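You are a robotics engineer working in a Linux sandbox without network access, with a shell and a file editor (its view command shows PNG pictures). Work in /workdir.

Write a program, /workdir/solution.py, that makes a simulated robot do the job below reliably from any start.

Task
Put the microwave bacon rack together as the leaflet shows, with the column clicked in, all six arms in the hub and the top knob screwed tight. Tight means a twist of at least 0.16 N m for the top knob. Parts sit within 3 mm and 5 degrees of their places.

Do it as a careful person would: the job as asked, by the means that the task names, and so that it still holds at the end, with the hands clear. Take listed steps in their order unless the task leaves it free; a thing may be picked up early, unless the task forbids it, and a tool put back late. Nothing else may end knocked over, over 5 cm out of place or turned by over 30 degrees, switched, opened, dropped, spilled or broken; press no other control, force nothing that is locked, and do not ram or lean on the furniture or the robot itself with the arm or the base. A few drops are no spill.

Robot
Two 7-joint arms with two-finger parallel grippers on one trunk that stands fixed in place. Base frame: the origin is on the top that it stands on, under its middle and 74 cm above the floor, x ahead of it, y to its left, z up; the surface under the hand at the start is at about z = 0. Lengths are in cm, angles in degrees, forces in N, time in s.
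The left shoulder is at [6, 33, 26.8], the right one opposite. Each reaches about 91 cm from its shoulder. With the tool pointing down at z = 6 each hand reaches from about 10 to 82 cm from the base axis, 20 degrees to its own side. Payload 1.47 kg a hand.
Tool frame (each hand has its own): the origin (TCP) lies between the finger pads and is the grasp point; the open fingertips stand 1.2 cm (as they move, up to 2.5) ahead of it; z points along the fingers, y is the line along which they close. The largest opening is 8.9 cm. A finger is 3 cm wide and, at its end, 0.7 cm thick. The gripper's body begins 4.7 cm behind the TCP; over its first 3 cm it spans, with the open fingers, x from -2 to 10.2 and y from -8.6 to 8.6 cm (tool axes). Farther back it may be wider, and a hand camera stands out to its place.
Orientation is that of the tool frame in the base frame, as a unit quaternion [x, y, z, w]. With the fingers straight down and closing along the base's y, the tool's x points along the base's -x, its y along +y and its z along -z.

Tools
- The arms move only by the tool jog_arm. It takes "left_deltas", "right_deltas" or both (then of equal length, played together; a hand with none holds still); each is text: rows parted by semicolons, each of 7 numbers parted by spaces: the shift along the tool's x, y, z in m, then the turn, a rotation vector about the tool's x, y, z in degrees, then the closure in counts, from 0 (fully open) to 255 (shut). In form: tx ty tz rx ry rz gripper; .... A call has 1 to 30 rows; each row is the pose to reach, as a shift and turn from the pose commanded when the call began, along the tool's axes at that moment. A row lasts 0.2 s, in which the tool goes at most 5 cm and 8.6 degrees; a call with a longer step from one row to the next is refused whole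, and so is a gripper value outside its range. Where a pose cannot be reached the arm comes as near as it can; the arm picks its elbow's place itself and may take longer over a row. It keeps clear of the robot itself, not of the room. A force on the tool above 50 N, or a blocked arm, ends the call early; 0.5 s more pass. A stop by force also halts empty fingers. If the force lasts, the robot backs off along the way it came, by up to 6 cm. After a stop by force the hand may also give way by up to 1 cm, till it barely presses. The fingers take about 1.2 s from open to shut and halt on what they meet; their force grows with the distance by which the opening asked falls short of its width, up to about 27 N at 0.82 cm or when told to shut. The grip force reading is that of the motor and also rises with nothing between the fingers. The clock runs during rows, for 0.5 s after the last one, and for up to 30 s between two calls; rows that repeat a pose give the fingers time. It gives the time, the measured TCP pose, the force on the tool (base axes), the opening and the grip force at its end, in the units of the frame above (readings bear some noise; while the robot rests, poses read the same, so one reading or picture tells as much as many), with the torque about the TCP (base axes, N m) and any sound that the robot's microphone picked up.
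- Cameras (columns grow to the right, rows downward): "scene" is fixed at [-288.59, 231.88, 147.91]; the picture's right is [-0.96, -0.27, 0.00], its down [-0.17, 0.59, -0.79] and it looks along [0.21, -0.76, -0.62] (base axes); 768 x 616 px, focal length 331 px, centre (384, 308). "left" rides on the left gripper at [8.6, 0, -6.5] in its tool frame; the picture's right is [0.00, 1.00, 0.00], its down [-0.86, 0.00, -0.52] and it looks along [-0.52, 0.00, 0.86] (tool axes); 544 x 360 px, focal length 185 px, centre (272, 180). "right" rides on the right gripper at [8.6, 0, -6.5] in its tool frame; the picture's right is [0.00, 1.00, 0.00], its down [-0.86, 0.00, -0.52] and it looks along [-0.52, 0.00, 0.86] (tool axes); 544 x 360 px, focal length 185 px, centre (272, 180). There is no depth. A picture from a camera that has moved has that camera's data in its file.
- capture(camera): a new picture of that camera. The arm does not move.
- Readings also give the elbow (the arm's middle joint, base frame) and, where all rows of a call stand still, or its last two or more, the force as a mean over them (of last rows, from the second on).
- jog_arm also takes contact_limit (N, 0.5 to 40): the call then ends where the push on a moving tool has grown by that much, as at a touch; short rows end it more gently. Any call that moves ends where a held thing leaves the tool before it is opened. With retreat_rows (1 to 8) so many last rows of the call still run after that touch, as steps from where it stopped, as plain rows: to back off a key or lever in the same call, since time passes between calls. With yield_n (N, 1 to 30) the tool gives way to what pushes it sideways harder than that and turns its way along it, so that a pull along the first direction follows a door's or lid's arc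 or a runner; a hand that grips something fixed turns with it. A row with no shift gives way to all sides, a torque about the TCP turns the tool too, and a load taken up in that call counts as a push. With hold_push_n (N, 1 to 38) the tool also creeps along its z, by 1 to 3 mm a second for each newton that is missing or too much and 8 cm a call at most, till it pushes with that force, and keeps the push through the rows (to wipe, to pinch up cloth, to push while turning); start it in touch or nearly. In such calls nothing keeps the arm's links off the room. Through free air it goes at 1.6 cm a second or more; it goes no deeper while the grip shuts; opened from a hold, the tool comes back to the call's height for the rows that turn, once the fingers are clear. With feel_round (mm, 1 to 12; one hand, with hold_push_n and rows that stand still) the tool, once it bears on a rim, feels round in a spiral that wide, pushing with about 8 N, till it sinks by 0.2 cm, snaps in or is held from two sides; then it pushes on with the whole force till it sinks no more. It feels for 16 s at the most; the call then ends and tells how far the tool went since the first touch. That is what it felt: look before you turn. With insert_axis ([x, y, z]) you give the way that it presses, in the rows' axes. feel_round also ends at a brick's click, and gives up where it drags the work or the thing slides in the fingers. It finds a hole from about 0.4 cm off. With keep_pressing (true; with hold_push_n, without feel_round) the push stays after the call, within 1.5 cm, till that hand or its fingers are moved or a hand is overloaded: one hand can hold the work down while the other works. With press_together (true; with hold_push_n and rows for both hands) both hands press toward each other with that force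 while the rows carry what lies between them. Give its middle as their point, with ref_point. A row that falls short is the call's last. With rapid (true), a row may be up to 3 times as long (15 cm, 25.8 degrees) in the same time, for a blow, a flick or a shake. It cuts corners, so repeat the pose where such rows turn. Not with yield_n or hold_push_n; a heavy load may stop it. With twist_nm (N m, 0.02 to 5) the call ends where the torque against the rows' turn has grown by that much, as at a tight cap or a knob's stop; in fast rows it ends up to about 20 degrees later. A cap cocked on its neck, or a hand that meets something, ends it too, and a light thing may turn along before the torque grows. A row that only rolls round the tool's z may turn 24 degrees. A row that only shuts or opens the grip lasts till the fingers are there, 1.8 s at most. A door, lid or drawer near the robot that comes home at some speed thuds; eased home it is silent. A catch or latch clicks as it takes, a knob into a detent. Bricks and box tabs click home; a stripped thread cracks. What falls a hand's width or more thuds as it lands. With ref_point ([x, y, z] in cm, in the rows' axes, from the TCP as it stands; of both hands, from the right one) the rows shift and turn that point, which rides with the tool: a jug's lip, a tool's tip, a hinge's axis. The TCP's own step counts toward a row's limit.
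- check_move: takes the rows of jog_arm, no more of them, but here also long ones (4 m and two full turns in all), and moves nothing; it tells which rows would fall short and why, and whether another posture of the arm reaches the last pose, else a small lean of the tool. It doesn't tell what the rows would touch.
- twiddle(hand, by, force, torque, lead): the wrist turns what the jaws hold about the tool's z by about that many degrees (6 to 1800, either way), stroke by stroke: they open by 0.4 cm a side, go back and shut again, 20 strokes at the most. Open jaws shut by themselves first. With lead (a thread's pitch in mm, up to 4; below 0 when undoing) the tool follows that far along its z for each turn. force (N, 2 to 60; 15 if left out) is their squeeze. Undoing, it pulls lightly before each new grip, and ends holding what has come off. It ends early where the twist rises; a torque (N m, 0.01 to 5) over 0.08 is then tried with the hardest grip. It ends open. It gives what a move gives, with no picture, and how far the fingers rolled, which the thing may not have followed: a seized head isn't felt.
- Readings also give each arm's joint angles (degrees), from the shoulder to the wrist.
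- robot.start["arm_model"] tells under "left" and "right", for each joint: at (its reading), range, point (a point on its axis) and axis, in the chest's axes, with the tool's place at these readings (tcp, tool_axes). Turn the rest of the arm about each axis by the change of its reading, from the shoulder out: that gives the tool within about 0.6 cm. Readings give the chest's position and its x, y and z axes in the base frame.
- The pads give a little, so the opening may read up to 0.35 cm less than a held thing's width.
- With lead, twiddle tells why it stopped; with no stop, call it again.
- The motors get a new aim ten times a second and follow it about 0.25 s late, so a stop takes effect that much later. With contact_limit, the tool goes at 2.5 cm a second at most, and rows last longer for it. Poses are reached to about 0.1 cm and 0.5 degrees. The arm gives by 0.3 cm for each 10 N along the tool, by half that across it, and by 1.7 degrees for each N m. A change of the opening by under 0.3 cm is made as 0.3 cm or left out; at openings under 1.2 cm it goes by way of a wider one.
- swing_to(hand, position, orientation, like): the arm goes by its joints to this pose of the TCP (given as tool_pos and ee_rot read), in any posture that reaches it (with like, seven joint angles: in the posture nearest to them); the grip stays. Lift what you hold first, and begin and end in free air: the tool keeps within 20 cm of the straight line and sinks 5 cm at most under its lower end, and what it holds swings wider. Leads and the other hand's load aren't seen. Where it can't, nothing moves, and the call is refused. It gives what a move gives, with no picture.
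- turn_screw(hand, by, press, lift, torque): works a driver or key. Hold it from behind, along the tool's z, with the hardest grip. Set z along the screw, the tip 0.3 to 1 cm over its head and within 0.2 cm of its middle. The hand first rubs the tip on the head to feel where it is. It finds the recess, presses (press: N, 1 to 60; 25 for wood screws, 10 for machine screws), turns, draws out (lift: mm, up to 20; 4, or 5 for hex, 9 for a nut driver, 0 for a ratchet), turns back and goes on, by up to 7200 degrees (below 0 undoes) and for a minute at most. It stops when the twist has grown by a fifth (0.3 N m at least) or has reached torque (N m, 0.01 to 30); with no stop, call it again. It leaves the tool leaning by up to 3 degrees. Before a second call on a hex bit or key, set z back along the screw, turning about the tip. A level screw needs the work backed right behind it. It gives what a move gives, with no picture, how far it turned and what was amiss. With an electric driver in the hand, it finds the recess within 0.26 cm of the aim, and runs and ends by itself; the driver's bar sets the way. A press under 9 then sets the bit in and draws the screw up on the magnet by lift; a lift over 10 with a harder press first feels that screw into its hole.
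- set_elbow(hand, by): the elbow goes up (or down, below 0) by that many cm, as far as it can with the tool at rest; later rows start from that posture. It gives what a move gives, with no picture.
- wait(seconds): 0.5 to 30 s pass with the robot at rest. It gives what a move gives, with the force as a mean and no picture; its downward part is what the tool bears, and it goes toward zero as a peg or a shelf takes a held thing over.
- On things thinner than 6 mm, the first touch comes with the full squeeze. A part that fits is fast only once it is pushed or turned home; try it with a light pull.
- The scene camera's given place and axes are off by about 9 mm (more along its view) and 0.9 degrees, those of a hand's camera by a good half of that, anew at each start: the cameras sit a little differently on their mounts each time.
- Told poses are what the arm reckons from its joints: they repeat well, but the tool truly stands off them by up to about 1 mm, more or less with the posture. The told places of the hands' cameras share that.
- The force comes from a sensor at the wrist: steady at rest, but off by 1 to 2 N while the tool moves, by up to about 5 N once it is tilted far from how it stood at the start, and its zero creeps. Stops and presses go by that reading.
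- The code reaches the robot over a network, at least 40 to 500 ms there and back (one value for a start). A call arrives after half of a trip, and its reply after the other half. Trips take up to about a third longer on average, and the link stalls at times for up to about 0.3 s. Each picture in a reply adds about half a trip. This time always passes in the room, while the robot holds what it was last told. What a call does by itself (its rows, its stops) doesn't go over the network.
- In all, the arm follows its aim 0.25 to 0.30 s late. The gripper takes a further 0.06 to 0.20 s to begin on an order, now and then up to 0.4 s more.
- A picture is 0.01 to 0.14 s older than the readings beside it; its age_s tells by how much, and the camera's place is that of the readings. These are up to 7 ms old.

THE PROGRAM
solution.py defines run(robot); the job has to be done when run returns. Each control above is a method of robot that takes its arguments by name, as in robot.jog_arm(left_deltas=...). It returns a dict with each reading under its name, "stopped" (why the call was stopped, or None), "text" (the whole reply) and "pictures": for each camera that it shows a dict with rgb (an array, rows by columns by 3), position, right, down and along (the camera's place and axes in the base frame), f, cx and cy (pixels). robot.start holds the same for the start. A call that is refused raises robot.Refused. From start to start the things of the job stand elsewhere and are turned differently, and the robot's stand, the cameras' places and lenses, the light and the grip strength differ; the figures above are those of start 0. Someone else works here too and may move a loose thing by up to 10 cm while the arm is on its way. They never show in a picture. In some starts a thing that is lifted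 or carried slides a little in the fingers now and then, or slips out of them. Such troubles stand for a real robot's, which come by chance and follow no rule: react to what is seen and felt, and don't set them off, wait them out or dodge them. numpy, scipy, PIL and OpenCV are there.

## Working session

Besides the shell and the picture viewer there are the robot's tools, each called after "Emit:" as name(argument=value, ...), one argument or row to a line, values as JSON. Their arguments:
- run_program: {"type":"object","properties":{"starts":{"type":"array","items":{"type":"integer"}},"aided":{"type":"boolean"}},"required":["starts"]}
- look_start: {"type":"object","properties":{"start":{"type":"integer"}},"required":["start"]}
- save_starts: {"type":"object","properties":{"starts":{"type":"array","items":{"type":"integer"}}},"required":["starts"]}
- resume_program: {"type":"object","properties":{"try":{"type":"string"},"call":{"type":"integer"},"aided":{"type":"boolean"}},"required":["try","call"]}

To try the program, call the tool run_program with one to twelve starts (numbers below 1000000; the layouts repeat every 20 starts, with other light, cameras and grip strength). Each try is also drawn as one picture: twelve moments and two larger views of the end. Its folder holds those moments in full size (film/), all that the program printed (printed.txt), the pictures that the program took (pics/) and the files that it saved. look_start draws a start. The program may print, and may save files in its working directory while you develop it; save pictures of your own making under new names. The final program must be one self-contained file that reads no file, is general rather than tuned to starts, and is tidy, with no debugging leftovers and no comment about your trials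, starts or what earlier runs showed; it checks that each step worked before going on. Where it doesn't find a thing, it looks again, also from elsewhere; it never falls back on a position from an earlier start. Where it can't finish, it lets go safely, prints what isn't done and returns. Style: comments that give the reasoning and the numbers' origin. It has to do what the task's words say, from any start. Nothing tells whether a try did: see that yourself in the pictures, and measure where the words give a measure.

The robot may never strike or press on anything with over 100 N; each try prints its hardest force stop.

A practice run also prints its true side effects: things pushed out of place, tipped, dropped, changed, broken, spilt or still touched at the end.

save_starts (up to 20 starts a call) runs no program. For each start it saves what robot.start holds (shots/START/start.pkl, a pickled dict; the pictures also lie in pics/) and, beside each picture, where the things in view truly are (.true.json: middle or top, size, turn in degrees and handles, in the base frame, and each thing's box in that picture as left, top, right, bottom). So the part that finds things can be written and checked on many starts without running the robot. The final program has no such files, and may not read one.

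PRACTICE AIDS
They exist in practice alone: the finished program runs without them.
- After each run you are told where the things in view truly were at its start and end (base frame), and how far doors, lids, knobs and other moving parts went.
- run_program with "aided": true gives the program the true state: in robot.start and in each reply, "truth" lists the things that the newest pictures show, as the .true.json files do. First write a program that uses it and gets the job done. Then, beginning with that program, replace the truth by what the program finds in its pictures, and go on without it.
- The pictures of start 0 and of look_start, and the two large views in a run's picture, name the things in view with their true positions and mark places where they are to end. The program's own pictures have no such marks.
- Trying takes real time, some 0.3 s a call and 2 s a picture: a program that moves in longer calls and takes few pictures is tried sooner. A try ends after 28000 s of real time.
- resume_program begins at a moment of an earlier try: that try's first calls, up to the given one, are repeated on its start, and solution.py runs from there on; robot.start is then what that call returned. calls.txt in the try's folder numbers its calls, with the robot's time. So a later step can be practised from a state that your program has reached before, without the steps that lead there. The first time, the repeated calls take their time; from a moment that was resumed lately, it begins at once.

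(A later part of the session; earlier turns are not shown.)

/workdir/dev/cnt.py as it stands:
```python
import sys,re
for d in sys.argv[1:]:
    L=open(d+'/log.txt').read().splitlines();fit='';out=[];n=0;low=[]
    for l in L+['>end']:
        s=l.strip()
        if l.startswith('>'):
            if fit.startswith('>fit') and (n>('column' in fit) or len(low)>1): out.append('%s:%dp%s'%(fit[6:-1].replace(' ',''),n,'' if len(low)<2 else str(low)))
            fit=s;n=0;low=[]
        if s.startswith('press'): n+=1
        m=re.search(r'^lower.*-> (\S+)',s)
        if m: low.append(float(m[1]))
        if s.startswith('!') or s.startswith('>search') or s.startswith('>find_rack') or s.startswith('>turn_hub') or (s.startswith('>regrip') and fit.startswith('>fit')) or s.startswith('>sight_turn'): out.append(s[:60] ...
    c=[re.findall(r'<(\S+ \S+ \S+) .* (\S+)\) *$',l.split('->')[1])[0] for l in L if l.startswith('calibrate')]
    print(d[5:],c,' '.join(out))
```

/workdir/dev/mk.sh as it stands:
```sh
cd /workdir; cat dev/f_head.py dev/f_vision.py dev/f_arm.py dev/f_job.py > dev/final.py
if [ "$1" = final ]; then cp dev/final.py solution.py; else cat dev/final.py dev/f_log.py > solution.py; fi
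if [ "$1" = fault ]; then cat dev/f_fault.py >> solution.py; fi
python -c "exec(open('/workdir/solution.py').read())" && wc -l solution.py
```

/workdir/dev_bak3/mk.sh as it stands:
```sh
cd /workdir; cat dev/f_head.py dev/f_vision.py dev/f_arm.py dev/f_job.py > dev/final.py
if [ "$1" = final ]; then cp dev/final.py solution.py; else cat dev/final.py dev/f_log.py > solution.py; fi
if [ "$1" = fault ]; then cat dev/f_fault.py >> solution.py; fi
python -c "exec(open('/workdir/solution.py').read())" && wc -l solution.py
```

Emit:
run_program(
  starts=[234,296,221,270,209,211,278,306],
  aided=true,
)

```text
start 234: the program ran to its end; ended at 771 s after 470 calls; force stops 0; side effects: none; picture: runs/049_start234/film.png
truly, at the start (base frame, cm): drip dish middle [29.6, 19.3, 1.5], turned 159.0 degrees; round grate middle [35.8, 53.3, 1.6], turned -88.0 degrees; rack hub middle [30.6, 39.1, 2.2], turned -88.0 degrees; rack arm middle [44.2, -21.6, 2.1], turned -88.0 degrees; rack arm middle [40.2, -21.8, 2.1], turned -88.0 degrees; rack arm middle [36.2, -21.9, 2.1], turned -88.0 degrees; rack arm middle [32.2, -22.1, 2.1], turned -88.0 degrees; rack arm middle [28.2, -22.2, 2.1], turned -88.0 degrees; rack arm middle [24.2, -22.4, 2.1], turned -88.0 degrees; splatter shield middle [33.6, -7.7, 2.5], turned -88.0 degrees; rack column middle [41.2, 38.7, 10.4], turned -88.0 degrees; top knob middle [23.2, 45.7, 1.8], turned -88.0 degrees; bacon rack leaflet middle [58.7, 26.3, 13.3], turned -85.0 degrees; second bacon rack tray middle [33.8, -12.3, 1.0], turned -88.0 degrees
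truly, at the end (base frame, cm): drip dish middle [29.6, 19.2, 1.5], turned 159.0 degrees; round grate middle [29.7, 19.2, 2.0], turned -142.0 degrees; rack hub middle [29.7, 19.2, 15.8], turned -141.0 degrees; rack arm middle [34.3, 17.4, 16.0], turned -21.0 degrees; rack arm middle [30.4, 14.3, 16.0], turned -81.0 degrees; rack arm middle [25.8, 16.1, 16.0], turned -141.0 degrees; rack arm middle [28.9, 24.1, 16.0], turned 99.0 degrees; rack arm middle [25.0, 21.0, 16.0], turned 159.0 degrees; rack arm middle [33.5, 22.3, 16.0], turned 39.0 degrees; splatter shield middle [29.6, 19.2, 17.6], turned -64.0 degrees; rack column middle [29.6, 19.2, 10.8], turned -142.0 degrees; top knob middle [29.6, 19.2, 21.1], turned 178.0 degrees; bacon rack leaflet middle [58.7, 26.3, 13.3], turned -85.0 degrees; first bacon rack tray middle [32.4, 48.0, 1.3], turned -88.0 degrees; second bacon rack tray middle [33.8, -12.3, 1.0], turned -88.0 degrees
The rack is together and the knob is tight.
VERDICT gra 0.10/0.0/t0 col 0.00/0.0/t0 hub 0.10/0.0/t0 shi 0.00/0.0/t0 kno 0.00/0.0/t0 | 6 arms off 0.13 tilt 3 | hub yaw [0.0]

start 296: the program ran to its end; ended at 719 s after 480 calls; force stops 0; side effects: none; picture: runs/049_start296/film.png
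truly, at the start (base frame, cm): drip dish middle [26.8, 24.9, 1.5], turned 157.0 degrees; round grate middle [36.1, 58.7, 1.7], turned -90.0 degrees; rack hub middle [30.5, 44.7, 2.2], turned -90.0 degrees; rack arm middle [41.9, -14.2, 2.1], turned -85.0 degrees; rack arm middle [37.9, -14.5, 2.1], turned -85.0 degrees; rack arm middle [33.9, -14.9, 2.1], turned -85.0 degrees; rack arm middle [29.9, -15.2, 2.1], turned -85.0 degrees; rack arm middle [26.0, -15.5, 2.1], turned -85.0 degrees; rack arm middle [22.0, -15.9, 2.1], turned -85.0 degrees; splatter shield middle [30.7, -0.8, 2.5], turned -85.0 degrees; rack column middle [41.0, 44.0, 10.4], turned -90.0 degrees; top knob middle [23.3, 51.5, 1.8], turned -90.0 degrees; first bacon rack tray middle [32.5, 53.5, 1.3], turned -90.0 degrees; green napkin middle [27.1, 80.8, 1.7], its own corners [[35.2, 86.9, 0.1], [29.6, 76.8, 0.1], [27.9, 66.1, 0.0], [16.0, 88.9, 0.1]], 40% lying open; second bacon rack tray middle [31.1, -5.4, 1.0], turned -85.0 degrees
truly, at the end (base frame, cm): drip dish middle [26.9, 24.9, 1.5], turned 157.0 degrees; round grate middle [27.0, 24.9, 2.0], turned -143.0 degrees; rack hub middle [26.9, 24.9, 15.8], turned -143.0 degrees; rack arm middle [31.4, 23.0, 16.0], turned -23.0 degrees; rack arm middle [22.3, 26.8, 16.0], turned 157.0 degrees; rack arm middle [26.2, 29.8, 16.0], turned 97.0 degrees; rack arm middle [27.5, 20.1, 16.0], turned -83.0 degrees; rack arm middle [30.8, 28.0, 16.0], turned 37.0 degrees; rack arm middle [22.9, 22.0, 16.0], turned -143.0 degrees; splatter shield middle [26.9, 24.9, 17.6], turned -53.0 degrees; rack column middle [26.9, 24.9, 10.8], turned -83.0 degrees; top knob middle [26.9, 24.9, 21.1], turned 174.0 degrees; bacon rack leaflet middle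 [58.8, 29.5, 13.3], turned -96.0 degrees; first bacon rack tray middle [32.5, 53.5, 1.3], turned -90.0 degrees; second bacon rack tray middle [31.1, -5.4, 1.0], turned -85.0 degrees
The rack is together and the knob is tight.
VERDICT gra 0.10/0.0/t0 col 0.00/0.0/t0 hub 0.00/0.0/t0 shi 0.00/0.0/t0 kno 0.00/0.0/t0 | 6 arms off 0.15 tilt 3 | hub yaw [0.0]

start 221: the program ran to its end; ended at 725 s after 513 calls; force stops 0; side effects: none; picture: runs/049_start221/film.png
truly, at the start (base frame, cm): drip dish middle [33.2, 19.9, 1.5], turned -81.0 degrees; round grate middle [31.1, 53.7, 1.7], turned -90.0 degrees; rack hub middle [25.5, 39.7, 2.2], turned -90.0 degrees; rack arm middle [36.7, -18.5, 2.1], turned -81.0 degrees; rack arm middle [32.7, -19.2, 2.1], turned -81.0 degrees; rack arm middle [28.8, -19.8, 2.1], turned -81.0 degrees; rack arm middle [24.8, -20.5, 2.1], turned -81.0 degrees; rack arm middle [20.9, -21.1, 2.1], turned -81.0 degrees; rack arm middle [17.0, -21.7, 2.1], turned -81.0 degrees; splatter shield middle [24.5, -6.0, 2.5], turned -81.0 degrees; rack column middle [36.0, 39.0, 10.4], turned -90.0 degrees; top knob middle [18.3, 46.5, 1.8], turned -90.0 degrees; bacon rack leaflet middle [56.4, 31.5, 13.3], turned -90.0 degrees; second bacon rack tray middle [25.3, -10.6, 1.0], turned -81.0 degrees
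truly, at the end (base frame, cm): drip dish middle [33.3, 19.9, 1.5], turned -81.0 degrees; round grate middle [33.3, 19.8, 2.0], turned -141.0 degrees; rack hub middle [33.3, 19.9, 15.8], turned -142.0 degrees; rack arm middle [37.9, 18.1, 16.0], turned -22.0 degrees; rack arm middle [34.0, 15.0, 16.0], turned -82.0 degrees; rack arm middle [28.7, 21.7, 16.0], turned 158.0 degrees; rack arm middle [32.6, 24.8, 16.0], turned 98.0 degrees; rack arm middle [37.2, 22.9, 16.0], turned 38.0 degrees; rack arm middle [29.4, 16.8, 16.0], turned -142.0 degrees; splatter shield middle [33.3, 19.9, 17.6], turned -42.0 degrees; rack column middle [33.3, 19.9, 10.8], turned -141.0 degrees; top knob middle [33.3, 19.9, 21.1], turned 172.0 degrees; bacon rack leaflet middle [56.4, 31.5, 13.3], turned -90.0 degrees; first bacon rack tray middle [27.4, 48.5, 1.3], turned -90.0 degrees; second bacon rack tray middle [25.3, -10.6, 1.0], turned -81.0 degrees
The rack is together and the knob is tight.
VERDICT gra 0.10/0.0/t0 col 0.00/0.0/t0 hub 0.00/0.0/t0 shi 0.00/0.0/t0 kno 0.00/0.0/t0 | 6 arms off 0.12 tilt 3 | hub yaw [-1.0]

start 270: the program ran to its end; ended at 886 s after 480 calls; force stops 0; side effects: none; picture: runs/049_start270/film.png
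truly, at the start (base frame, cm): drip dish middle [23.6, 21.3, 1.5], turned -8.0 degrees; round grate middle [31.1, 53.7, 1.7], turned -90.0 degrees; rack hub middle [25.5, 39.7, 2.2], turned -90.0 degrees; rack arm middle [36.5, -20.5, 2.1], turned -96.0 degrees; rack arm middle [32.5, -20.0, 2.1], turned -96.0 degrees; rack arm middle [28.6, -19.6, 2.1], turned -96.0 degrees; rack arm middle [24.6, -19.2, 2.1], turned -96.0 degrees; rack arm middle [20.6, -18.8, 2.1], turned -96.0 degrees; splatter shield middle [28.1, -5.2, 2.5], turned -96.0 degrees; rack column middle [36.0, 39.0, 10.4], turned -90.0 degrees; bacon rack leaflet middle [54.6, 20.9, 13.3], turned -91.0 degrees; second bacon rack tray middle [27.6, -9.8, 1.0], turned -96.0 degrees
truly, at the end (base frame, cm): drip dish middle [23.7, 21.2, 1.5], turned -8.0 degrees; round grate middle [23.7, 21.2, 2.0], turned -159.0 degrees; rack hub middle [23.7, 21.2, 15.8], turned -129.0 degrees; rack arm middle [28.5, 20.4, 16.0], turned -9.0 degrees; rack arm middle [18.8, 22.0, 16.0], turned 171.0 degrees; rack arm middle [21.9, 25.9, 16.0], turned 111.0 degrees; rack arm middle [25.4, 16.6, 16.0], turned -69.0 degrees; rack arm middle [26.8, 25.1, 16.0], turned 51.0 degrees; rack arm middle [20.6, 17.4, 16.0], turned -129.0 degrees; splatter shield middle [23.7, 21.2, 17.6], turned -70.0 degrees; rack column middle [23.7, 21.2, 10.8], turned -128.0 degrees; top knob middle [23.7, 21.2, 21.1], turned 162.0 degrees; bacon rack leaflet middle [54.6, 20.9, 13.3], turned -91.0 degrees; first bacon rack tray middle [27.4, 48.5, 1.3], turned -90.0 degrees; second bacon rack tray middle [27.6, -9.8, 1.0], turned -96.0 degrees
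The rack is together and the knob is tight.
VERDICT gra 0.00/0.0/t0 col 0.00/0.0/t0 hub 0.00/0.0/t0 shi 0.00/0.0/t0 kno 0.00/0.0/t0 | 6 arms off 0.16 tilt 3 | hub yaw [-1.0]

start 209: the program ran to its end; ended at 808 s after 468 calls; force stops 0; side effects: none; picture: runs/049_start209/film.png
truly, at the start (base frame, cm): drip dish middle [28.2, 19.2, 1.5], turned 0.0 degrees; round grate middle [30.3, 51.9, 1.6], turned -91.0 degrees; rack hub middle [24.5, 38.0, 2.2], turned -91.0 degrees; rack arm middle [38.2, -20.9, 2.1], turned -94.0 degrees; rack arm middle [34.2, -20.7, 2.1], turned -94.0 degrees; rack arm middle [30.2, -20.4, 2.1], turned -94.0 degrees; rack arm middle [26.2, -20.2, 2.1], turned -94.0 degrees; splatter shield middle [29.1, -6.0, 2.5], turned -94.0 degrees; rack column middle [34.9, 37.1, 10.4], turned -91.0 degrees; bacon rack leaflet middle [55.3, 22.1, 13.3], turned -86.0 degrees; second bacon rack tray middle [28.8, -10.6, 1.0], turned -94.0 degrees
truly, at the end (base frame, cm): drip dish middle [28.3, 19.2, 1.5], turned 0.0 degrees; round grate middle [28.4, 19.1, 2.0], turned -150.0 degrees; rack hub middle [28.3, 19.2, 15.8], turned -120.0 degrees; rack arm middle [23.4, 19.1, 16.0], turned -180.0 degrees; rack arm middle [33.2, 19.1, 16.0], turned 0.0 degrees; rack arm middle [30.8, 14.9, 16.0], turned -60.0 degrees; rack arm middle [25.8, 23.4, 16.0], turned 120.0 degrees; rack arm middle [30.7, 23.5, 16.0], turned 60.0 degrees; rack arm middle [25.9, 14.9, 16.0], turned -120.0 degrees; splatter shield middle [28.4, 19.2, 17.6], turned -68.0 degrees; rack column middle [28.3, 19.2, 10.8], turned -120.0 degrees; top knob middle [28.3, 19.2, 21.1], turned 163.0 degrees; bacon rack leaflet middle [55.3,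 22.1, 13.3], turned -86.0 degrees; first bacon rack tray middle [26.6, 46.8, 1.3], turned -91.0 degrees; second bacon rack tray middle [28.8, -10.6, 1.0], turned -94.0 degrees
The rack is together and the knob is tight.
VERDICT gra 0.14/0.0/t0 col 0.00/0.0/t0 hub 0.00/0.0/t0 shi 0.10/0.0/t0 kno 0.00/0.0/t0 | 6 arms off 0.10 tilt 3 | hub yaw [0.0]

start 211: the program ran to its end; ended at 697 s after 464 calls; force stops 0; side effects: none; picture: runs/049_start211/film.png
truly, at the start (base frame, cm): drip dish middle [23.6, 18.5, 1.5], turned -104.0 degrees; round grate middle [31.3, 53.3, 1.6], turned -90.0 degrees; rack hub middle [25.6, 39.3, 2.2], turned -90.0 degrees; rack arm middle [37.0, -23.9, 2.1], turned -92.0 degrees; rack arm middle [33.0, -23.8, 2.1], turned -92.0 degrees; rack arm middle [29.0, -23.7, 2.1], turned -92.0 degrees; rack arm middle [25.0, -23.5, 2.1], turned -92.0 degrees; rack arm middle [21.0, -23.4, 2.1], turned -92.0 degrees; splatter shield middle [27.5, -9.3, 2.5], turned -92.0 degrees; rack column middle [36.1, 38.5, 10.4], turned -90.0 degrees; bacon rack leaflet middle [54.6, 23.7, 13.3], turned -89.0 degrees; second bacon rack tray middle [27.4, -13.9, 1.0], turned -92.0 degrees
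truly, at the end (base frame, cm): drip dish middle [23.7, 18.4, 1.5], turned -104.0 degrees; round grate middle [23.7, 18.5, 2.0], turned -162.0 degrees; rack hub middle [23.7, 18.4, 15.8], turned -164.0 degrees; rack arm middle [28.5, 19.7, 16.0], turned 16.0 degrees; rack arm middle [19.0, 17.1, 16.0], turned -164.0 degrees; rack arm middle [22.5, 13.6, 16.0], turned -104.0 degrees; rack arm middle [20.2, 21.9, 16.0], turned 136.0 degrees; rack arm middle [25.0, 23.2, 16.0], turned 76.0 degrees; rack arm middle [27.2, 15.0, 16.0], turned -44.0 degrees; splatter shield middle [23.7, 18.4, 17.6], turned -69.0 degrees; rack column middle [23.7, 18.4, 10.8], turned -104.0 degrees; top knob middle [23.7, 18.4, 21.1], turned 156.0 degrees; bacon rack leaflet middle [54.6, 23.7, 13.3], turned -89.0 degrees; first bacon rack tray middle [27.6, 48.1, 1.3], turned -90.0 degrees; second bacon rack tray middle [27.4, -13.9, 1.0], turned -92.0 degrees
The rack is together and the knob is tight.
VERDICT gra 0.10/0.0/t0 col 0.00/0.0/t0 hub 0.00/0.0/t0 shi 0.00/0.0/t0 kno 0.00/0.0/t0 | 6 arms off 0.12 tilt 3 | hub yaw [0.0]

start 278: the program ran to its end; ended at 741 s after 495 calls; force stops 0; side effects: none; picture: runs/049_start278/film.png
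truly, at the start (base frame, cm): drip dish middle [30.6, 24.5, 1.5], turned -56.0 degrees; round grate middle [36.1, 58.7, 1.7], turned -90.0 degrees; rack hub middle [30.5, 44.7, 2.2], turned -90.0 degrees; rack arm middle [42.3, -20.0, 2.1], turned -99.0 degrees; rack arm middle [38.3, -19.4, 2.1], turned -99.0 degrees; rack arm middle [34.4, -18.8, 2.1], turned -99.0 degrees; rack arm middle [30.4, -18.1, 2.1], turned -99.0 degrees; rack arm middle [26.5, -17.5, 2.1], turned -99.0 degrees; splatter shield middle [34.7, -4.3, 2.5], turned -99.0 degrees; rack column middle [41.0, 44.0, 10.4], turned -90.0 degrees; second bacon rack tray middle [33.9, -8.9, 1.0], turned -99.0 degrees; bacon rack leaflet middle [58.8, 32.5, 13.3], turned -89.0 degrees
truly, at the end (base frame, cm): drip dish middle [30.7, 24.4, 1.5], turned -56.0 degrees; round grate middle [30.8, 24.4, 2.0], turned -146.0 degrees; rack hub middle [30.7, 24.4, 15.8], turned -116.0 degrees; rack arm middle [32.9, 28.8, 16.0], turned 64.0 degrees; rack arm middle [35.7, 24.7, 16.0], turned 4.0 degrees; rack arm middle [25.8, 24.1, 16.0], turned -176.0 degrees; rack arm middle [28.5, 20.0, 16.0], turned -116.0 degrees; rack arm middle [33.4, 20.3, 16.0], turned -56.0 degrees; rack arm middle [28.0, 28.5, 16.0], turned 124.0 degrees; splatter shield middle [30.7, 24.4, 17.6], turned -62.0 degrees; rack column middle [30.7, 24.4, 10.8], turned -116.0 degrees; top knob middle [30.7, 24.4, 21.1], turned 161.0 degrees; bacon rack leaflet middle [58.8, 32.5, 13.3], turned -89.0 degrees; first bacon rack tray middle [32.4, 53.5, 1.3], turned -90.0 degrees
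The rack is together and the knob is tight.
VERDICT gra 0.10/0.0/t0 col 0.00/0.0/t0 hub 0.00/0.0/t0 shi 0.00/0.0/t0 kno 0.00/0.0/t0 | 6 arms off 0.12 tilt 3 | hub yaw [0.0]

start 306: the program ran to its end; ended at 759 s after 478 calls; force stops 0; side effects: none; picture: runs/049_start306/film.png
truly, at the start (base frame, cm): drip dish middle [36.6, 22.8, 1.5], turned 170.0 degrees; round grate middle [36.6, 55.2, 1.6], turned -91.0 degrees; rack hub middle [30.8, 41.3, 2.1], turned -91.0 degrees; rack arm middle [40.6, -16.1, 2.1], turned -82.0 degrees; rack arm middle [36.7, -16.7, 2.1], turned -82.0 degrees; rack arm middle [32.7, -17.2, 2.1], turned -82.0 degrees; rack arm middle [28.7, -17.8, 2.1], turned -82.0 degrees; rack arm middle [24.8, -18.4, 2.1], turned -82.0 degrees; rack arm middle [20.8, -19.0, 2.1], turned -82.0 degrees; splatter shield middle [28.6, -3.4, 2.5], turned -82.0 degrees; rack column middle [41.3, 40.5, 10.4], turned -91.0 degrees; bacon rack leaflet middle [60.9, 30.3, 13.3], turned -91.0 degrees; second bacon rack tray middle [29.3, -7.9, 1.0], turned -82.0 degrees; first bacon rack tray middle [33.0, 50.1, 1.3], turned -91.0 degrees
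truly, at the end (base frame, cm): drip dish middle [36.7, 22.8, 1.5], turned 170.0 degrees; round grate middle [36.7, 22.8, 2.0], turned -131.0 degrees; rack hub middle [36.7, 22.8, 15.8], turned -132.0 degrees; rack arm middle [35.1, 27.5, 16.0], turned 108.0 degrees; rack arm middle [41.5, 21.8, 16.0], turned -12.0 degrees; rack arm middle [38.2, 18.1, 16.0], turned -72.0 degrees; rack arm middle [33.4, 19.1, 16.0], turned -132.0 degrees; rack arm middle [31.8, 23.8, 16.0], turned 168.0 degrees; rack arm middle [40.0, 26.5, 16.0], turned 48.0 degrees; splatter shield middle [36.7, 22.8, 17.6], turned -42.0 degrees; rack column middle [36.7, 22.8, 10.8], turned -132.0 degrees; top knob middle [36.7, 22.8, 21.1], turned -171.0 degrees; bacon rack leaflet middle [60.9, 30.3, 13.3], turned -91.0 degrees; first bacon rack tray middle [32.9, 50.1, 1.3], turned -91.0 degrees; second bacon rack tray middle [29.3, -7.9, 1.0], turned -82.0 degrees
The rack is together and the knob is tight.
VERDICT gra 0.00/0.0/t0 col 0.00/0.0/t0 hub 0.00/0.0/t0 shi 0.00/0.0/t0 kno 0.00/0.0/t0 | 6 arms off 0.20 tilt 3 | hub yaw [-2.0]
```

```bash
cd /workdir && export OMP_NUM_THREADS=1 OPENBLAS_NUM_THREADS=1 && python dev/cnt.py runs/049_start* | tail -40; sh dev/mk.sh final; md5sum solution.py dev/final.py; awk 'length>120' solution.py; wc -l solution.py
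```

```text
049_start209 [('0.53 0.02 1.22', '0.68')] hub:1p >turn_hub (<25.71 23.43 14.26 y120.7 t3.0>)
049_start211 [('0.19 0.38 0.03', '0.80')] hub:2p arm5:1p
049_start221 [('-0.08 -0.11 0.02', '0.83')] hub:1p !posture [ 92.   3. -25. 104.   1.  73. 105.] [104.   3. -37 !posture [  43.    2.   22.  105.   -1.   74. -156.] [  29.  arm2:1p >turn_hub (<28.75 21.95 14.26 y155.6 t3.0>) >turn_hub (<28.67 21.79 14.26 y157.7 t3.0>)
049_start234 [('0.68 0.15 -0.71', '0.84')] arm1:1p >turn_hub (<25.17 21.35 14.26 y155.5 t3.0>)
049_start270 [('0.24 -0.31 0.40', '0.60')] arm0:1p >turn_hub (<18.83 22.22 14.26 y169.1 t3.0>)
049_start278 [('-0.64 0.14 -0.67', '0.79')] arm5:2p[1.63, 0.08] >turn_hub (<25.72 24.45 14.26 y-179.8 t3.0>)
049_start296 [('0.26 0.39 -0.35', '0.77')] hub:1p >turn_hub (<22.47 27.26 14.26 y151.9 t3.0>)
049_start306 [('-0.53 -0.11 0.15', '0.88')] arm1:1p
1414 solution.py
a9bd3565cb166b9c83bd9f9f694bc706  solution.py
a9bd3565cb166b9c83bd9f9f694bc706  dev/final.py
1414 solution.py
```

```bash
cd /workdir && sed -n 1,420p solution.py
```

```text
"""Puts the microwave bacon rack together with the left hand and its camera.

The leaflet's order is: grate, column (clicked in), hub, six arms, shield, top knob (screwed tight).
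Each part is found by its colour and then measured by fitting its outline to the picture's edges.
Just before a part goes in, one picture shows both it and its seat; that takes out the arm's own
error (1 to 2 mm between postures) and any slide in the fingers.

Lengths are in cm, angles in degrees, forces in N. A frame is a 4 x 4 matrix.
"""
import math
from contextlib import suppress
from dataclasses import dataclass, replace
from functools import partial

import cv2
import numpy as np
from scipy.spatial.transform import Rotation


class Trouble(Exception):
    """A step did not work; the text says what was seen or felt."""


class Lost(Trouble):
    """A part is not where it was meant to be, so it has to be looked for."""


# ---------------------------------------------------------------- frames

UP = np.array([0.0, 0.0, 1.0])
inverse = np.linalg.inv


def turn(vector):
    """Rotation matrix of a rotation vector."""
    return cv2.Rodrigues(np.radians(np.asarray(vector, float)))[0]


def turn_vector(matrix):
    return Rotation.from_matrix(matrix).as_rotvec(degrees=True)


def pose(place=(0, 0, 0), rotation=np.eye(3)):
    frame = np.eye(4)
    frame[:3, :3], frame[:3, 3] = rotation, place
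    return frame


def upright(yaw=0.0, place=(0, 0, 0)):
    return pose(place, turn(UP * yaw))


def nudge(change, pivot=(0, 0, 0)):
    """A shift (first three numbers) and a turn about the pivot (last three)."""
    return pose(np.add(pivot, change[:3]), turn(change[3:])) @ inverse(pose(pivot))


def shifted(frame, by):
    return pose(frame[:3, 3] + by, frame[:3, :3])


def at_height(frame, z):
    return shifted(frame, UP * (z - frame[2, 3]))


def turned(frame, yaws):
    return [frame @ upright(yaw) for yaw in yaws]


def apply(frame, points):
    return np.asarray(points) @ frame[:3, :3].T + frame[:3, 3]


def apart(one, other):
    """Level distance between two frames."""
    return np.linalg.norm((one - other)[:2, 3])


def yaw_of(frame):
    return math.degrees(math.atan2(frame[1, 0] - frame[0, 1], frame[0, 0] + frame[1, 1]))


def tilt_of(frame):
    return math.degrees(math.acos(np.clip(frame[2, 2], -1, 1)))


def wrap(angle, period=360.0):
    return (angle + period / 2) % period - period / 2


def hand_down(place, heading, pitch=0.0):
    """Fingers down, leaning forward by the pitch; the camera, behind them, looks along the heading."""
    return pose(place, turn(UP * heading) @ turn([0, -pitch, 0]) @ np.diag([-1.0, 1.0, -1.0]))


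def heading_of(tool):
    return math.degrees(math.atan2(-tool[0, 1], tool[1, 1]))


def grid(*ranges):
    return np.stack(np.meshgrid(*ranges, indexing="ij"), -1)


def about(span, step):
    count = round(span / step)
    return np.arange(-count, count + 1) * step


# ---------------------------------------------------------------- outlines

def polygon(radius, corners, start=0.0):
    angles = np.radians(start + np.arange(corners) * 360 / corners)
    return radius * np.c_[np.cos(angles), np.sin(angles)]


def rectangle(x0, x1, y0, y1):
    return np.array([[x0, y0], [x1, y0], [x1, y1], [x0, y1]], float)


def hexagon(across_flats):
    """One flat faces along x."""
    return polygon(across_flats / math.sqrt(3), 6, 30)


def around(outline, count):
    return [outline @ turn(UP * 360 * k / count)[:2, :2].T for k in range(count)]


class Shape:
    """Upright prisms (outline, bottom, top) and level marks (outline, height), as points on their edges.

    An outline is a convex polygon, counterclockwise, or the radius of a circle about the axis.
    """

    def __init__(self, prisms, marks=(), spacing=0.15):
        self.spacing = spacing
        self.points, self.tangents, self.rounds, self.solids, self.corners = [], [], [], [], []
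        for outline, bottom, top in prisms:
            self.add_loop(outline, bottom)
            self.add_loop(outline, top)
            heights = bottom + self.steps(top - bottom) * (top - bottom)
            if np.ndim(outline):
                self.points += [[*corner, z] for corner in outline for z in heights]
                self.tangents += [UP] * (len(outline) * len(heights))
            else:
                self.rounds += [(outline, z) for z in heights]
                outline = polygon(outline, 32)
            self.corners.append([[*corner, z] for corner in outline for z in (bottom, top)])
            sides = (np.roll(outline, -1, 0) - outline)[:, ::-1] * [1, -1]
            sides /= np.linalg.norm(sides, axis=1)[:, None]
            self.solids.append((np.r_[np.c_[sides, np.zeros(len(sides))], [UP, -UP]],
                                np.r_[(sides * outline).sum(1), top, -bottom]))
        for outline, z in marks:
            self.add_loop(outline, z)
        self.rounds = np.reshape(self.rounds, (-1, 2))

    def lowest(self, frame):
        """The height of its lowest corner or of its foot, which a holder may hide."""
        return apply(frame, np.vstack([*self.corners, (0, 0, 0)]))[:, 2].min()

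    def steps(self, length):
        count = max(1, round(length / self.spacing))
        return (np.arange(count) + 1) / (count + 1)

    def add_loop(self, outline, z):
        if np.ndim(outline):
            for start, end in zip(outline, np.roll(outline, -1, 0)):
                length = np.linalg.norm(end - start)
                for part in self.steps(length):
                    self.points.append([*(start + (end - start) * part), z])
                    self.tangents.append([*(end - start) / length, 0])
        else:
            for x, y in polygon(1, min(120, round(2 * math.pi * outline / self.spacing))):
                self.points.append([outline * x, outline * y, z])
                self.tangents.append([-y, x, 0])

    def hides(self, points, eye, margin):
        """Which points have a prism, grown by the margin, between them and the eye."""
        hidden = np.zeros(len(points), bool)
        for normals, offsets in self.solids:
            slope = (eye - points) @ normals.T + 1e-9
            crossing = (offsets + margin - points @ normals.T) / slope
            hidden |= np.where(slope < 0, crossing, 0).max(1) < np.where(slope > 0, crossing, 1).min(1)
        return hidden

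    def edges(self, eye):
        """Points and tangents of all edges, with the two lines at which a round wall turns from the eye."""
        radius, z = np.r_[self.rounds, self.rounds].T
        aside = np.arccos(np.minimum(radius / np.linalg.norm(eye[:2]), 1)) * np.repeat([1, -1], len(self.rounds))
        angles = math.atan2(eye[1], eye[0]) + aside
        return (np.r_[self.points, np.c_[radius * np.cos(angles), radius * np.sin(angles), z]],
                np.r_[self.tangents, np.tile(UP, (len(z), 1))])


class Lattice(Shape):
    """A collar with thin rings and spokes round it; as prisms they would be too many."""

    def __init__(self, collar, bore, rings, spokes, half_width, top):
        self.rings, self.pitch, self.half_width, self.top = np.array(rings), 360 / spokes, half_width, top
        marks = [(ring + side * half_width, top) for ring in rings for side in (-1, 1)]
        spoke = rectangle(collar[0], rings[-1] - half_width, -half_width, half_width)
        marks += [(outline, top) for outline in around(spoke, spokes)]
        super().__init__([collar], [(bore, collar[2])] + marks, 0.25)

    def hides(self, points, eye, margin):
        depth = self.top + margin - points[:, 2]
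        x, y, _ = (points + (eye - points) * (depth / (eye[2] - points[:, 2]))[:, None]).T
        radius, angle = np.hypot(x, y), np.radians(wrap(np.degrees(np.arctan2(y, x)), self.pitch))
        off_spoke = radius * np.abs(angle) + (radius > self.rings[-1])
        off = np.minimum(np.abs(radius[:, None] - self.rings).min(1), off_spoke)
        return super().hides(points, eye, margin) | (depth > 0) & (off < self.half_width + margin)


class Group:
    """Shapes that move as one, each with its frame in the group."""

    def __init__(self, members):
        self.members = [(shape, frame, inverse(frame)) for shape, frame in members]

    def hides(self, points, eye, margin):
        return np.any([shape.hides(apply(back, points), apply(back, eye), margin)
                       for shape, _, back in self.members], 0)

    def edges(self, eye):
        points, tangents = [], []
        for shape, frame, back in self.members:
            own_points, own_tangents = shape.edges(apply(back, eye))
            points.append(apply(frame, own_points))
            tangents.append(own_tangents @ frame[:3, :3].T)
        return np.vstack(points), np.vstack(tangents)


# ---------------------------------------------------------------- the kit

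TRAY = 0.45    # height of a tray's floor
PINCH = 1.9    # the pads hold a part this far ahead of the TCP; their tips reach 0.65 farther


@dataclass(frozen=True, eq=False)
class Part:
    """A part's frame lies in the middle of its foot. The sizes are the kit's, measured with the hand camera."""
    name: str
    shape: Shape
    colour: str
    bands: tuple             # (height over the table, radii between which it shows, radii between which it doesn't)
    period: float            # it looks the same after this turn; 0 for a round part
    rest: float = TRAY       # height of its foot as it waits
    half_length: float = 0   # for a long part the radii count from a line this far to each side
    pinch: tuple = ()        # where the pads take it
    width: float = 0         # the opening read with the part in the fingers
    opening: float = 0       # as wide as its neighbours allow
    seat: tuple = (0, 0, 0)  # its place in the rack
    lead: float = 0          # this far over the seat it first meets the rack
    meets: tuple = ()        # the parts whose outlines show where the seat is


RIM = Shape([], [(9.435, 2.87)])
SOCKET = Shape([], [(hexagon(1.4), 3.07)], 0.1)
DISH = Part("dish", Group([(RIM, pose()), (SOCKET, pose())]), "red", ((2.6, 8.2, 9.2, 10.5, 12),), 60, rest=0)
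GRATE = Part(
    "grate", Lattice((2.37, 0.65, 2.38), 1.65, (3.3, 4.4, 5.5, 6.6, 7.7), 12, 0.21, 0.65),
    "grey", ((1.1, 1.5, 7.9, 8.5, 10),), 30,
    pinch=(0, 0, 1.5), width=4.6, opening=6.5, seat=(0, 0, 0.8), lead=2.3, meets=("dish",))
COLUMN = Part(
    "column",
    Shape([(1.1, 2.4, 13.27), (hexagon(1.42), 13.27, 15.05), (0.61, 15.05, 18.6), (0.38, 18.6, 19.83)]),
    "cream", tuple((z, 0, 0.6, 2, 3) for z in range(4, 20, 3)), 60,
    pinch=(0, 0, 13.95), width=1.4, opening=3.2, seat=(0, 0, 0.88), lead=2.2, meets=("dish",))
HUB = Part(
    "hub",
    Shape([(2.79, 0.1, 1.95), (1.4, 1.95, 3.48)],
          [(0.83, 3.48)] + [(pocket, 1.95) for pocket in around(rectangle(1.56, 2.4, -0.51, 0.51), 6)]),
    "red", ((2.0, 0, 2.8, 3.8, 5.5),), 60,
    pinch=(0, 0, 2.85), width=2.75, opening=4.5, seat=(0, 0, 14.05), lead=6.8, meets=("dish", "column"))
ARM = Part(
    "arm",
    Shape([(rectangle(-3.25, 3.26, -0.5, 0.5), 1.65, 3.0),    # bar
           (rectangle(2.7, 3.26, -0.5, 0.5), 3.0, 3.33),      # lip
           (rectangle(-3.29, -2.5, -0.5, 0.5), 0.12, 2.97)]),  # peg
    "cream", ((3.1, 0, 0.5, 1.3, 2.3),), 360, half_length=2.8,
    pinch=(-1.4, 0, 2.5), width=1.0, opening=2.4, seat=(4.88, 0, 14.43), lead=3.0, meets=("hub", "arm"))
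SHIELD = Part(
    "shield", Shape([(2.03, 3.1, 4.2)], [(0.62, 4.2)]),  # its red boss; the dome is clear
    "red", ((4.2, 0, 2.0, 3, 4.5),), 0,
    pinch=(0, 0, 3.55), width=4.0, opening=6.0, seat=(0, 0, 15.5), lead=3.4, meets=("dish", "column", "hub", "arm"))
KNOB = Part(
    "knob", Shape([(1.52, 1.4, 2.8), (0.78, 0, 1.4)]),
    "grey", ((2.6, 0, 1.5, 2.6, 4),), 0,
    pinch=(0, 0, 1.65), width=3.15, opening=5.0, seat=(0, 0, 20.4), lead=0.35, meets=("shield",))

# The parts that can topple, as they are then gripped: across the middle of their thickest length.
TOPPLED = {COLUMN: replace(COLUMN, pinch=(0, 0, 7.8), width=2.2, opening=3.8),
           HUB: replace(HUB, pinch=(0, 0, 1.0), width=5.5, opening=7.5),
           KNOB: replace(KNOB, pinch=(0, 0, 2.1))}

# What crosses an arm's middle line: the thin lines at its five ribs and over its peg, and its ends' edges.
ARM_LINES = np.array([(-1.19 + 0.8 * rib, 0, 3) for rib in range(5)] + [(-3.23, 0, 1.6)])
ARM_ENDS = np.array([(-3.22, 0, 0.12), (-3.22, 0, 3), (2.76, 0, 3), (2.7, 0, 3.33), (3.27, 0, 3.33)])
DROOP = nudge([0.03, 0, -0.02, 0, 3, 0], (-2.9, 0, 0.8))  # the play of its peg lets a seated arm hang by 3 degrees
THREAD = 0.7   # the knob sinks this far from the thread's tip to the shield ...
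LEAD = 0.125   # ... by this much in each turn


# ---------------------------------------------------------------- seeing

MOUNT = pose([8.6, 0, -6.5], turn([0, -31.2, 0]) @ turn([0, 0, 90]))  # the hand camera, as the robot's data give it
TINTS = dict(wood=(0.27, 0.42), tray=(-0.21, 0.26), cream=(0.11, 0.21), grey=(0.02, 0.03), dome=(-0.03, 0.24))
CELL = 0.25
TABLE = grid(np.arange(12, 62, CELL), np.arange(-48, 76, CELL))  # in front of the robot and in the left hand's reach


class Palette:
    """Tells colours apart by their tint: log red/green and log green/blue, which shadows leave alone."""

    def __init__(self):
        self.counts = np.zeros((200, 200))  # the pixels of all pictures so far, by tint from -1 to 1

    def cast(self, tint):
        """The camera's cast: the shift at which both the table's wood and the trays' green are most common."""
        self.counts += np.histogram2d(*tint.reshape(-1, 2).T, 200, [(-1, 1), (-1, 1)])[0]
        common, casts = cv2.GaussianBlur(self.counts.T, (0, 0), 3), grid(about(0.4, 0.01), about(0.4, 0.01))
        wood, tray = (sample(common, 100 * (casts + TINTS[name] + 1) - 0.5) for name in ("wood", "tray"))
        cast = casts.reshape(-1, 2)[(wood * tray).argmax()]
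        for _ in range(2):  # the light differs a little from place to place
            offsets = [tint[::2, ::2] - cast - TINTS[name] for name in ("wood", "tray")]
            close = [offset[np.linalg.norm(offset, axis=2) < 0.08] for offset in offsets]
            cast += np.mean([np.median(offset, 0) for offset in close if len(offset) > 700] or [0], 0)
        return cast

    def colours(self, rgb):
        """For each colour, how surely (0 to 1) each pixel has it. Red lies far from all the others."""
        # The camera pales bright colours, by 40 % near white; the cubic term undoes that.
        red, green, blue = np.moveaxis(np.log(rgb + 5) + 0.28 * (rgb / 255) ** 3, 2, 0)
        tint = np.dstack([red - green, green - blue])
        tint -= self.cast(tint)
        reds = np.clip((tint[..., 0] - 0.42) / 0.27, 0, 1)
        nearness = np.array([(((tint - known) ** 2).sum(2) + 1e-3) ** -3 for known in TINTS.values()], np.float32)
        return dict(zip(TINTS, nearness / nearness.sum(0) * (1 - reds)), red=reds)


def fingers(width):
    """Boxes round the fingers and their links; the tips draw back as the hand opens."""
    tip = np.interp(width, [2.6, 4.7, 6.8, 8.9], [2.57, 2.37, 1.97, 1.27])
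    boxes = [(rectangle(-1.5, 1.5, *sorted([side * width / 2, side * (width / 2 + thick)])), tip - back, tip - front)
             for side in (1, -1) for thick, back, front in ((0.9, 2, 0), (1.8, 4, 1), (6, 12, 3.5))]
    return Shape(boxes, spacing=9)


def sample(image, pixels, kind=cv2.INTER_LINEAR):
    return cv2.remap(image, pixels.astype(np.float32), None, kind)


class View:
    """A picture of the hand camera, with the things known to stand in the way (shape, frame)."""

    def __init__(self, picture, tool, width, mount, palette):
        self.tool, self.camera = tool, tool @ mount
        self.focal, self.centre = picture["f"], np.array([picture["cx"], picture["cy"]]) - 0.5
        self.rgb = cv2.GaussianBlur(np.asarray(picture["rgb"], np.float32), (0, 0), 0.6)
        across, down = (cv2.Sobel(self.rgb, -1, k, 1 - k, scale=1 / 8) for k in (1, 0))
        self.slopes = np.dstack([(across * across).sum(2), (across * down).sum(2), (down * down).sum(2)])
        self.colours = palette.colours(self.rgb)
        self.blockers = [(fingers(width), tool)]
        self.clear = 1 - self.silhouette(*self.blockers[0])
        self.clear[-25:] = 0  # the gripper's body

    def project(self, points, frame=np.eye(4)):
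        seen = apply(inverse(self.camera) @ frame, points)
        return seen[..., :2] / np.maximum(seen[..., 2:], 0.1) * self.focal + self.centre

    def silhouette(self, shape, frame):
        mask = np.zeros(self.rgb.shape[:2], np.float32)
        for corners in shape.corners:
            hull = cv2.convexHull(np.round(16 * self.project(corners, frame)).astype(np.int32))
            cv2.fillConvexPoly(mask, hull, 1, shift=4)
        return mask

    def paint(self, part, frame):
        """Pixels of the part's colour within its outline, and all pixels there."""
        mask = self.silhouette(part.shape, frame) * self.clear
        colour = self.colours[part.colour] + (part.colour != "red") * self.colours["dome"]  # as a tray tints it
        return np.array([(mask * colour).sum(), mask.sum()])

    def shows(self, part, frame, fit):
        """A part that is there has 0.35 or more as its fit times its share of colour; an empty place, under 0.18."""
        coloured, area = self.paint(part, frame)
        return fit * coloured > 0.23 * area

    def edges(self, shape, frame):
        """The shape's edge points that are in sight, their pixels and the edges' normals there."""
        eye = apply(inverse(frame), self.camera[:3, 3])
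        points, tangents = shape.edges(eye)
        pixels = self.project(points, frame)
        seen = (np.abs(pixels - self.centre) < self.centre - 4).all(1) & ~shape.hides(points, eye, -0.02)
        for blocker, place in self.blockers:
            back = inverse(place) @ frame
            seen &= ~blocker.hides(apply(back, points), apply(back, eye), 0.08)
        along = self.project(points + 0.01 * tangents, frame) - pixels
        along /= np.linalg.norm(along, axis=1)[:, None] + 1e-12
        return points[seen], pixels[seen], along[seen] @ [[0, -1], [1, 0]]

    def match(self, shape, frame, reach):
        """For each edge point, the picture's edge within reach (pixels) and a weight for its contrast."""
        points, pixels, normals = self.edges(shape, frame)
        if not len(points):
            return points, pixels, normals, np.zeros(0)
        image = self.rgb if reach <= 2 else 100 * np.dstack([self.colours["red"]] * 3)  # far off, only red is telling
        offsets = np.arange(-reach - 1, reach + 1.1, 0.5)
        line = pixels[:, None] + normals[:, None] * offsets[:, None]
        beside = normals[:, None] @ [[0, 0.8], [-0.8, 0]]
        profile = sum(sample(image, line + k * beside, cv2.INTER_CUBIC) for k in (-1, 0, 1)) / 3
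        slope = np.linalg.norm(profile[:, 2:] - profile[:, :-2], axis=2)
        before, here, after, offsets = slope[:, :-2], slope[:, 1:-1], slope[:, 2:], offsets[2:-2]
        merit = ((here > before) & (here >= after)) * np.sqrt(here) * np.exp(-0.5 * (offsets / reach) ** 2)
        best = np.arange(len(points)), merit.argmax(1)
        bend = np.minimum(before - 2 * here + after, -1e-6)  # a parabola through three samples gives the peak
        found = offsets[best[1]] + 0.25 * np.clip((before - after) / bend, -1, 1)[best]
        weight = (merit[best] > 0) * np.clip((here[best] - 2) / 10, 0, 1)  # grain makes about 2 grey levels a pixel
        return points, pixels + normals * found[:, None], normals, weight
```

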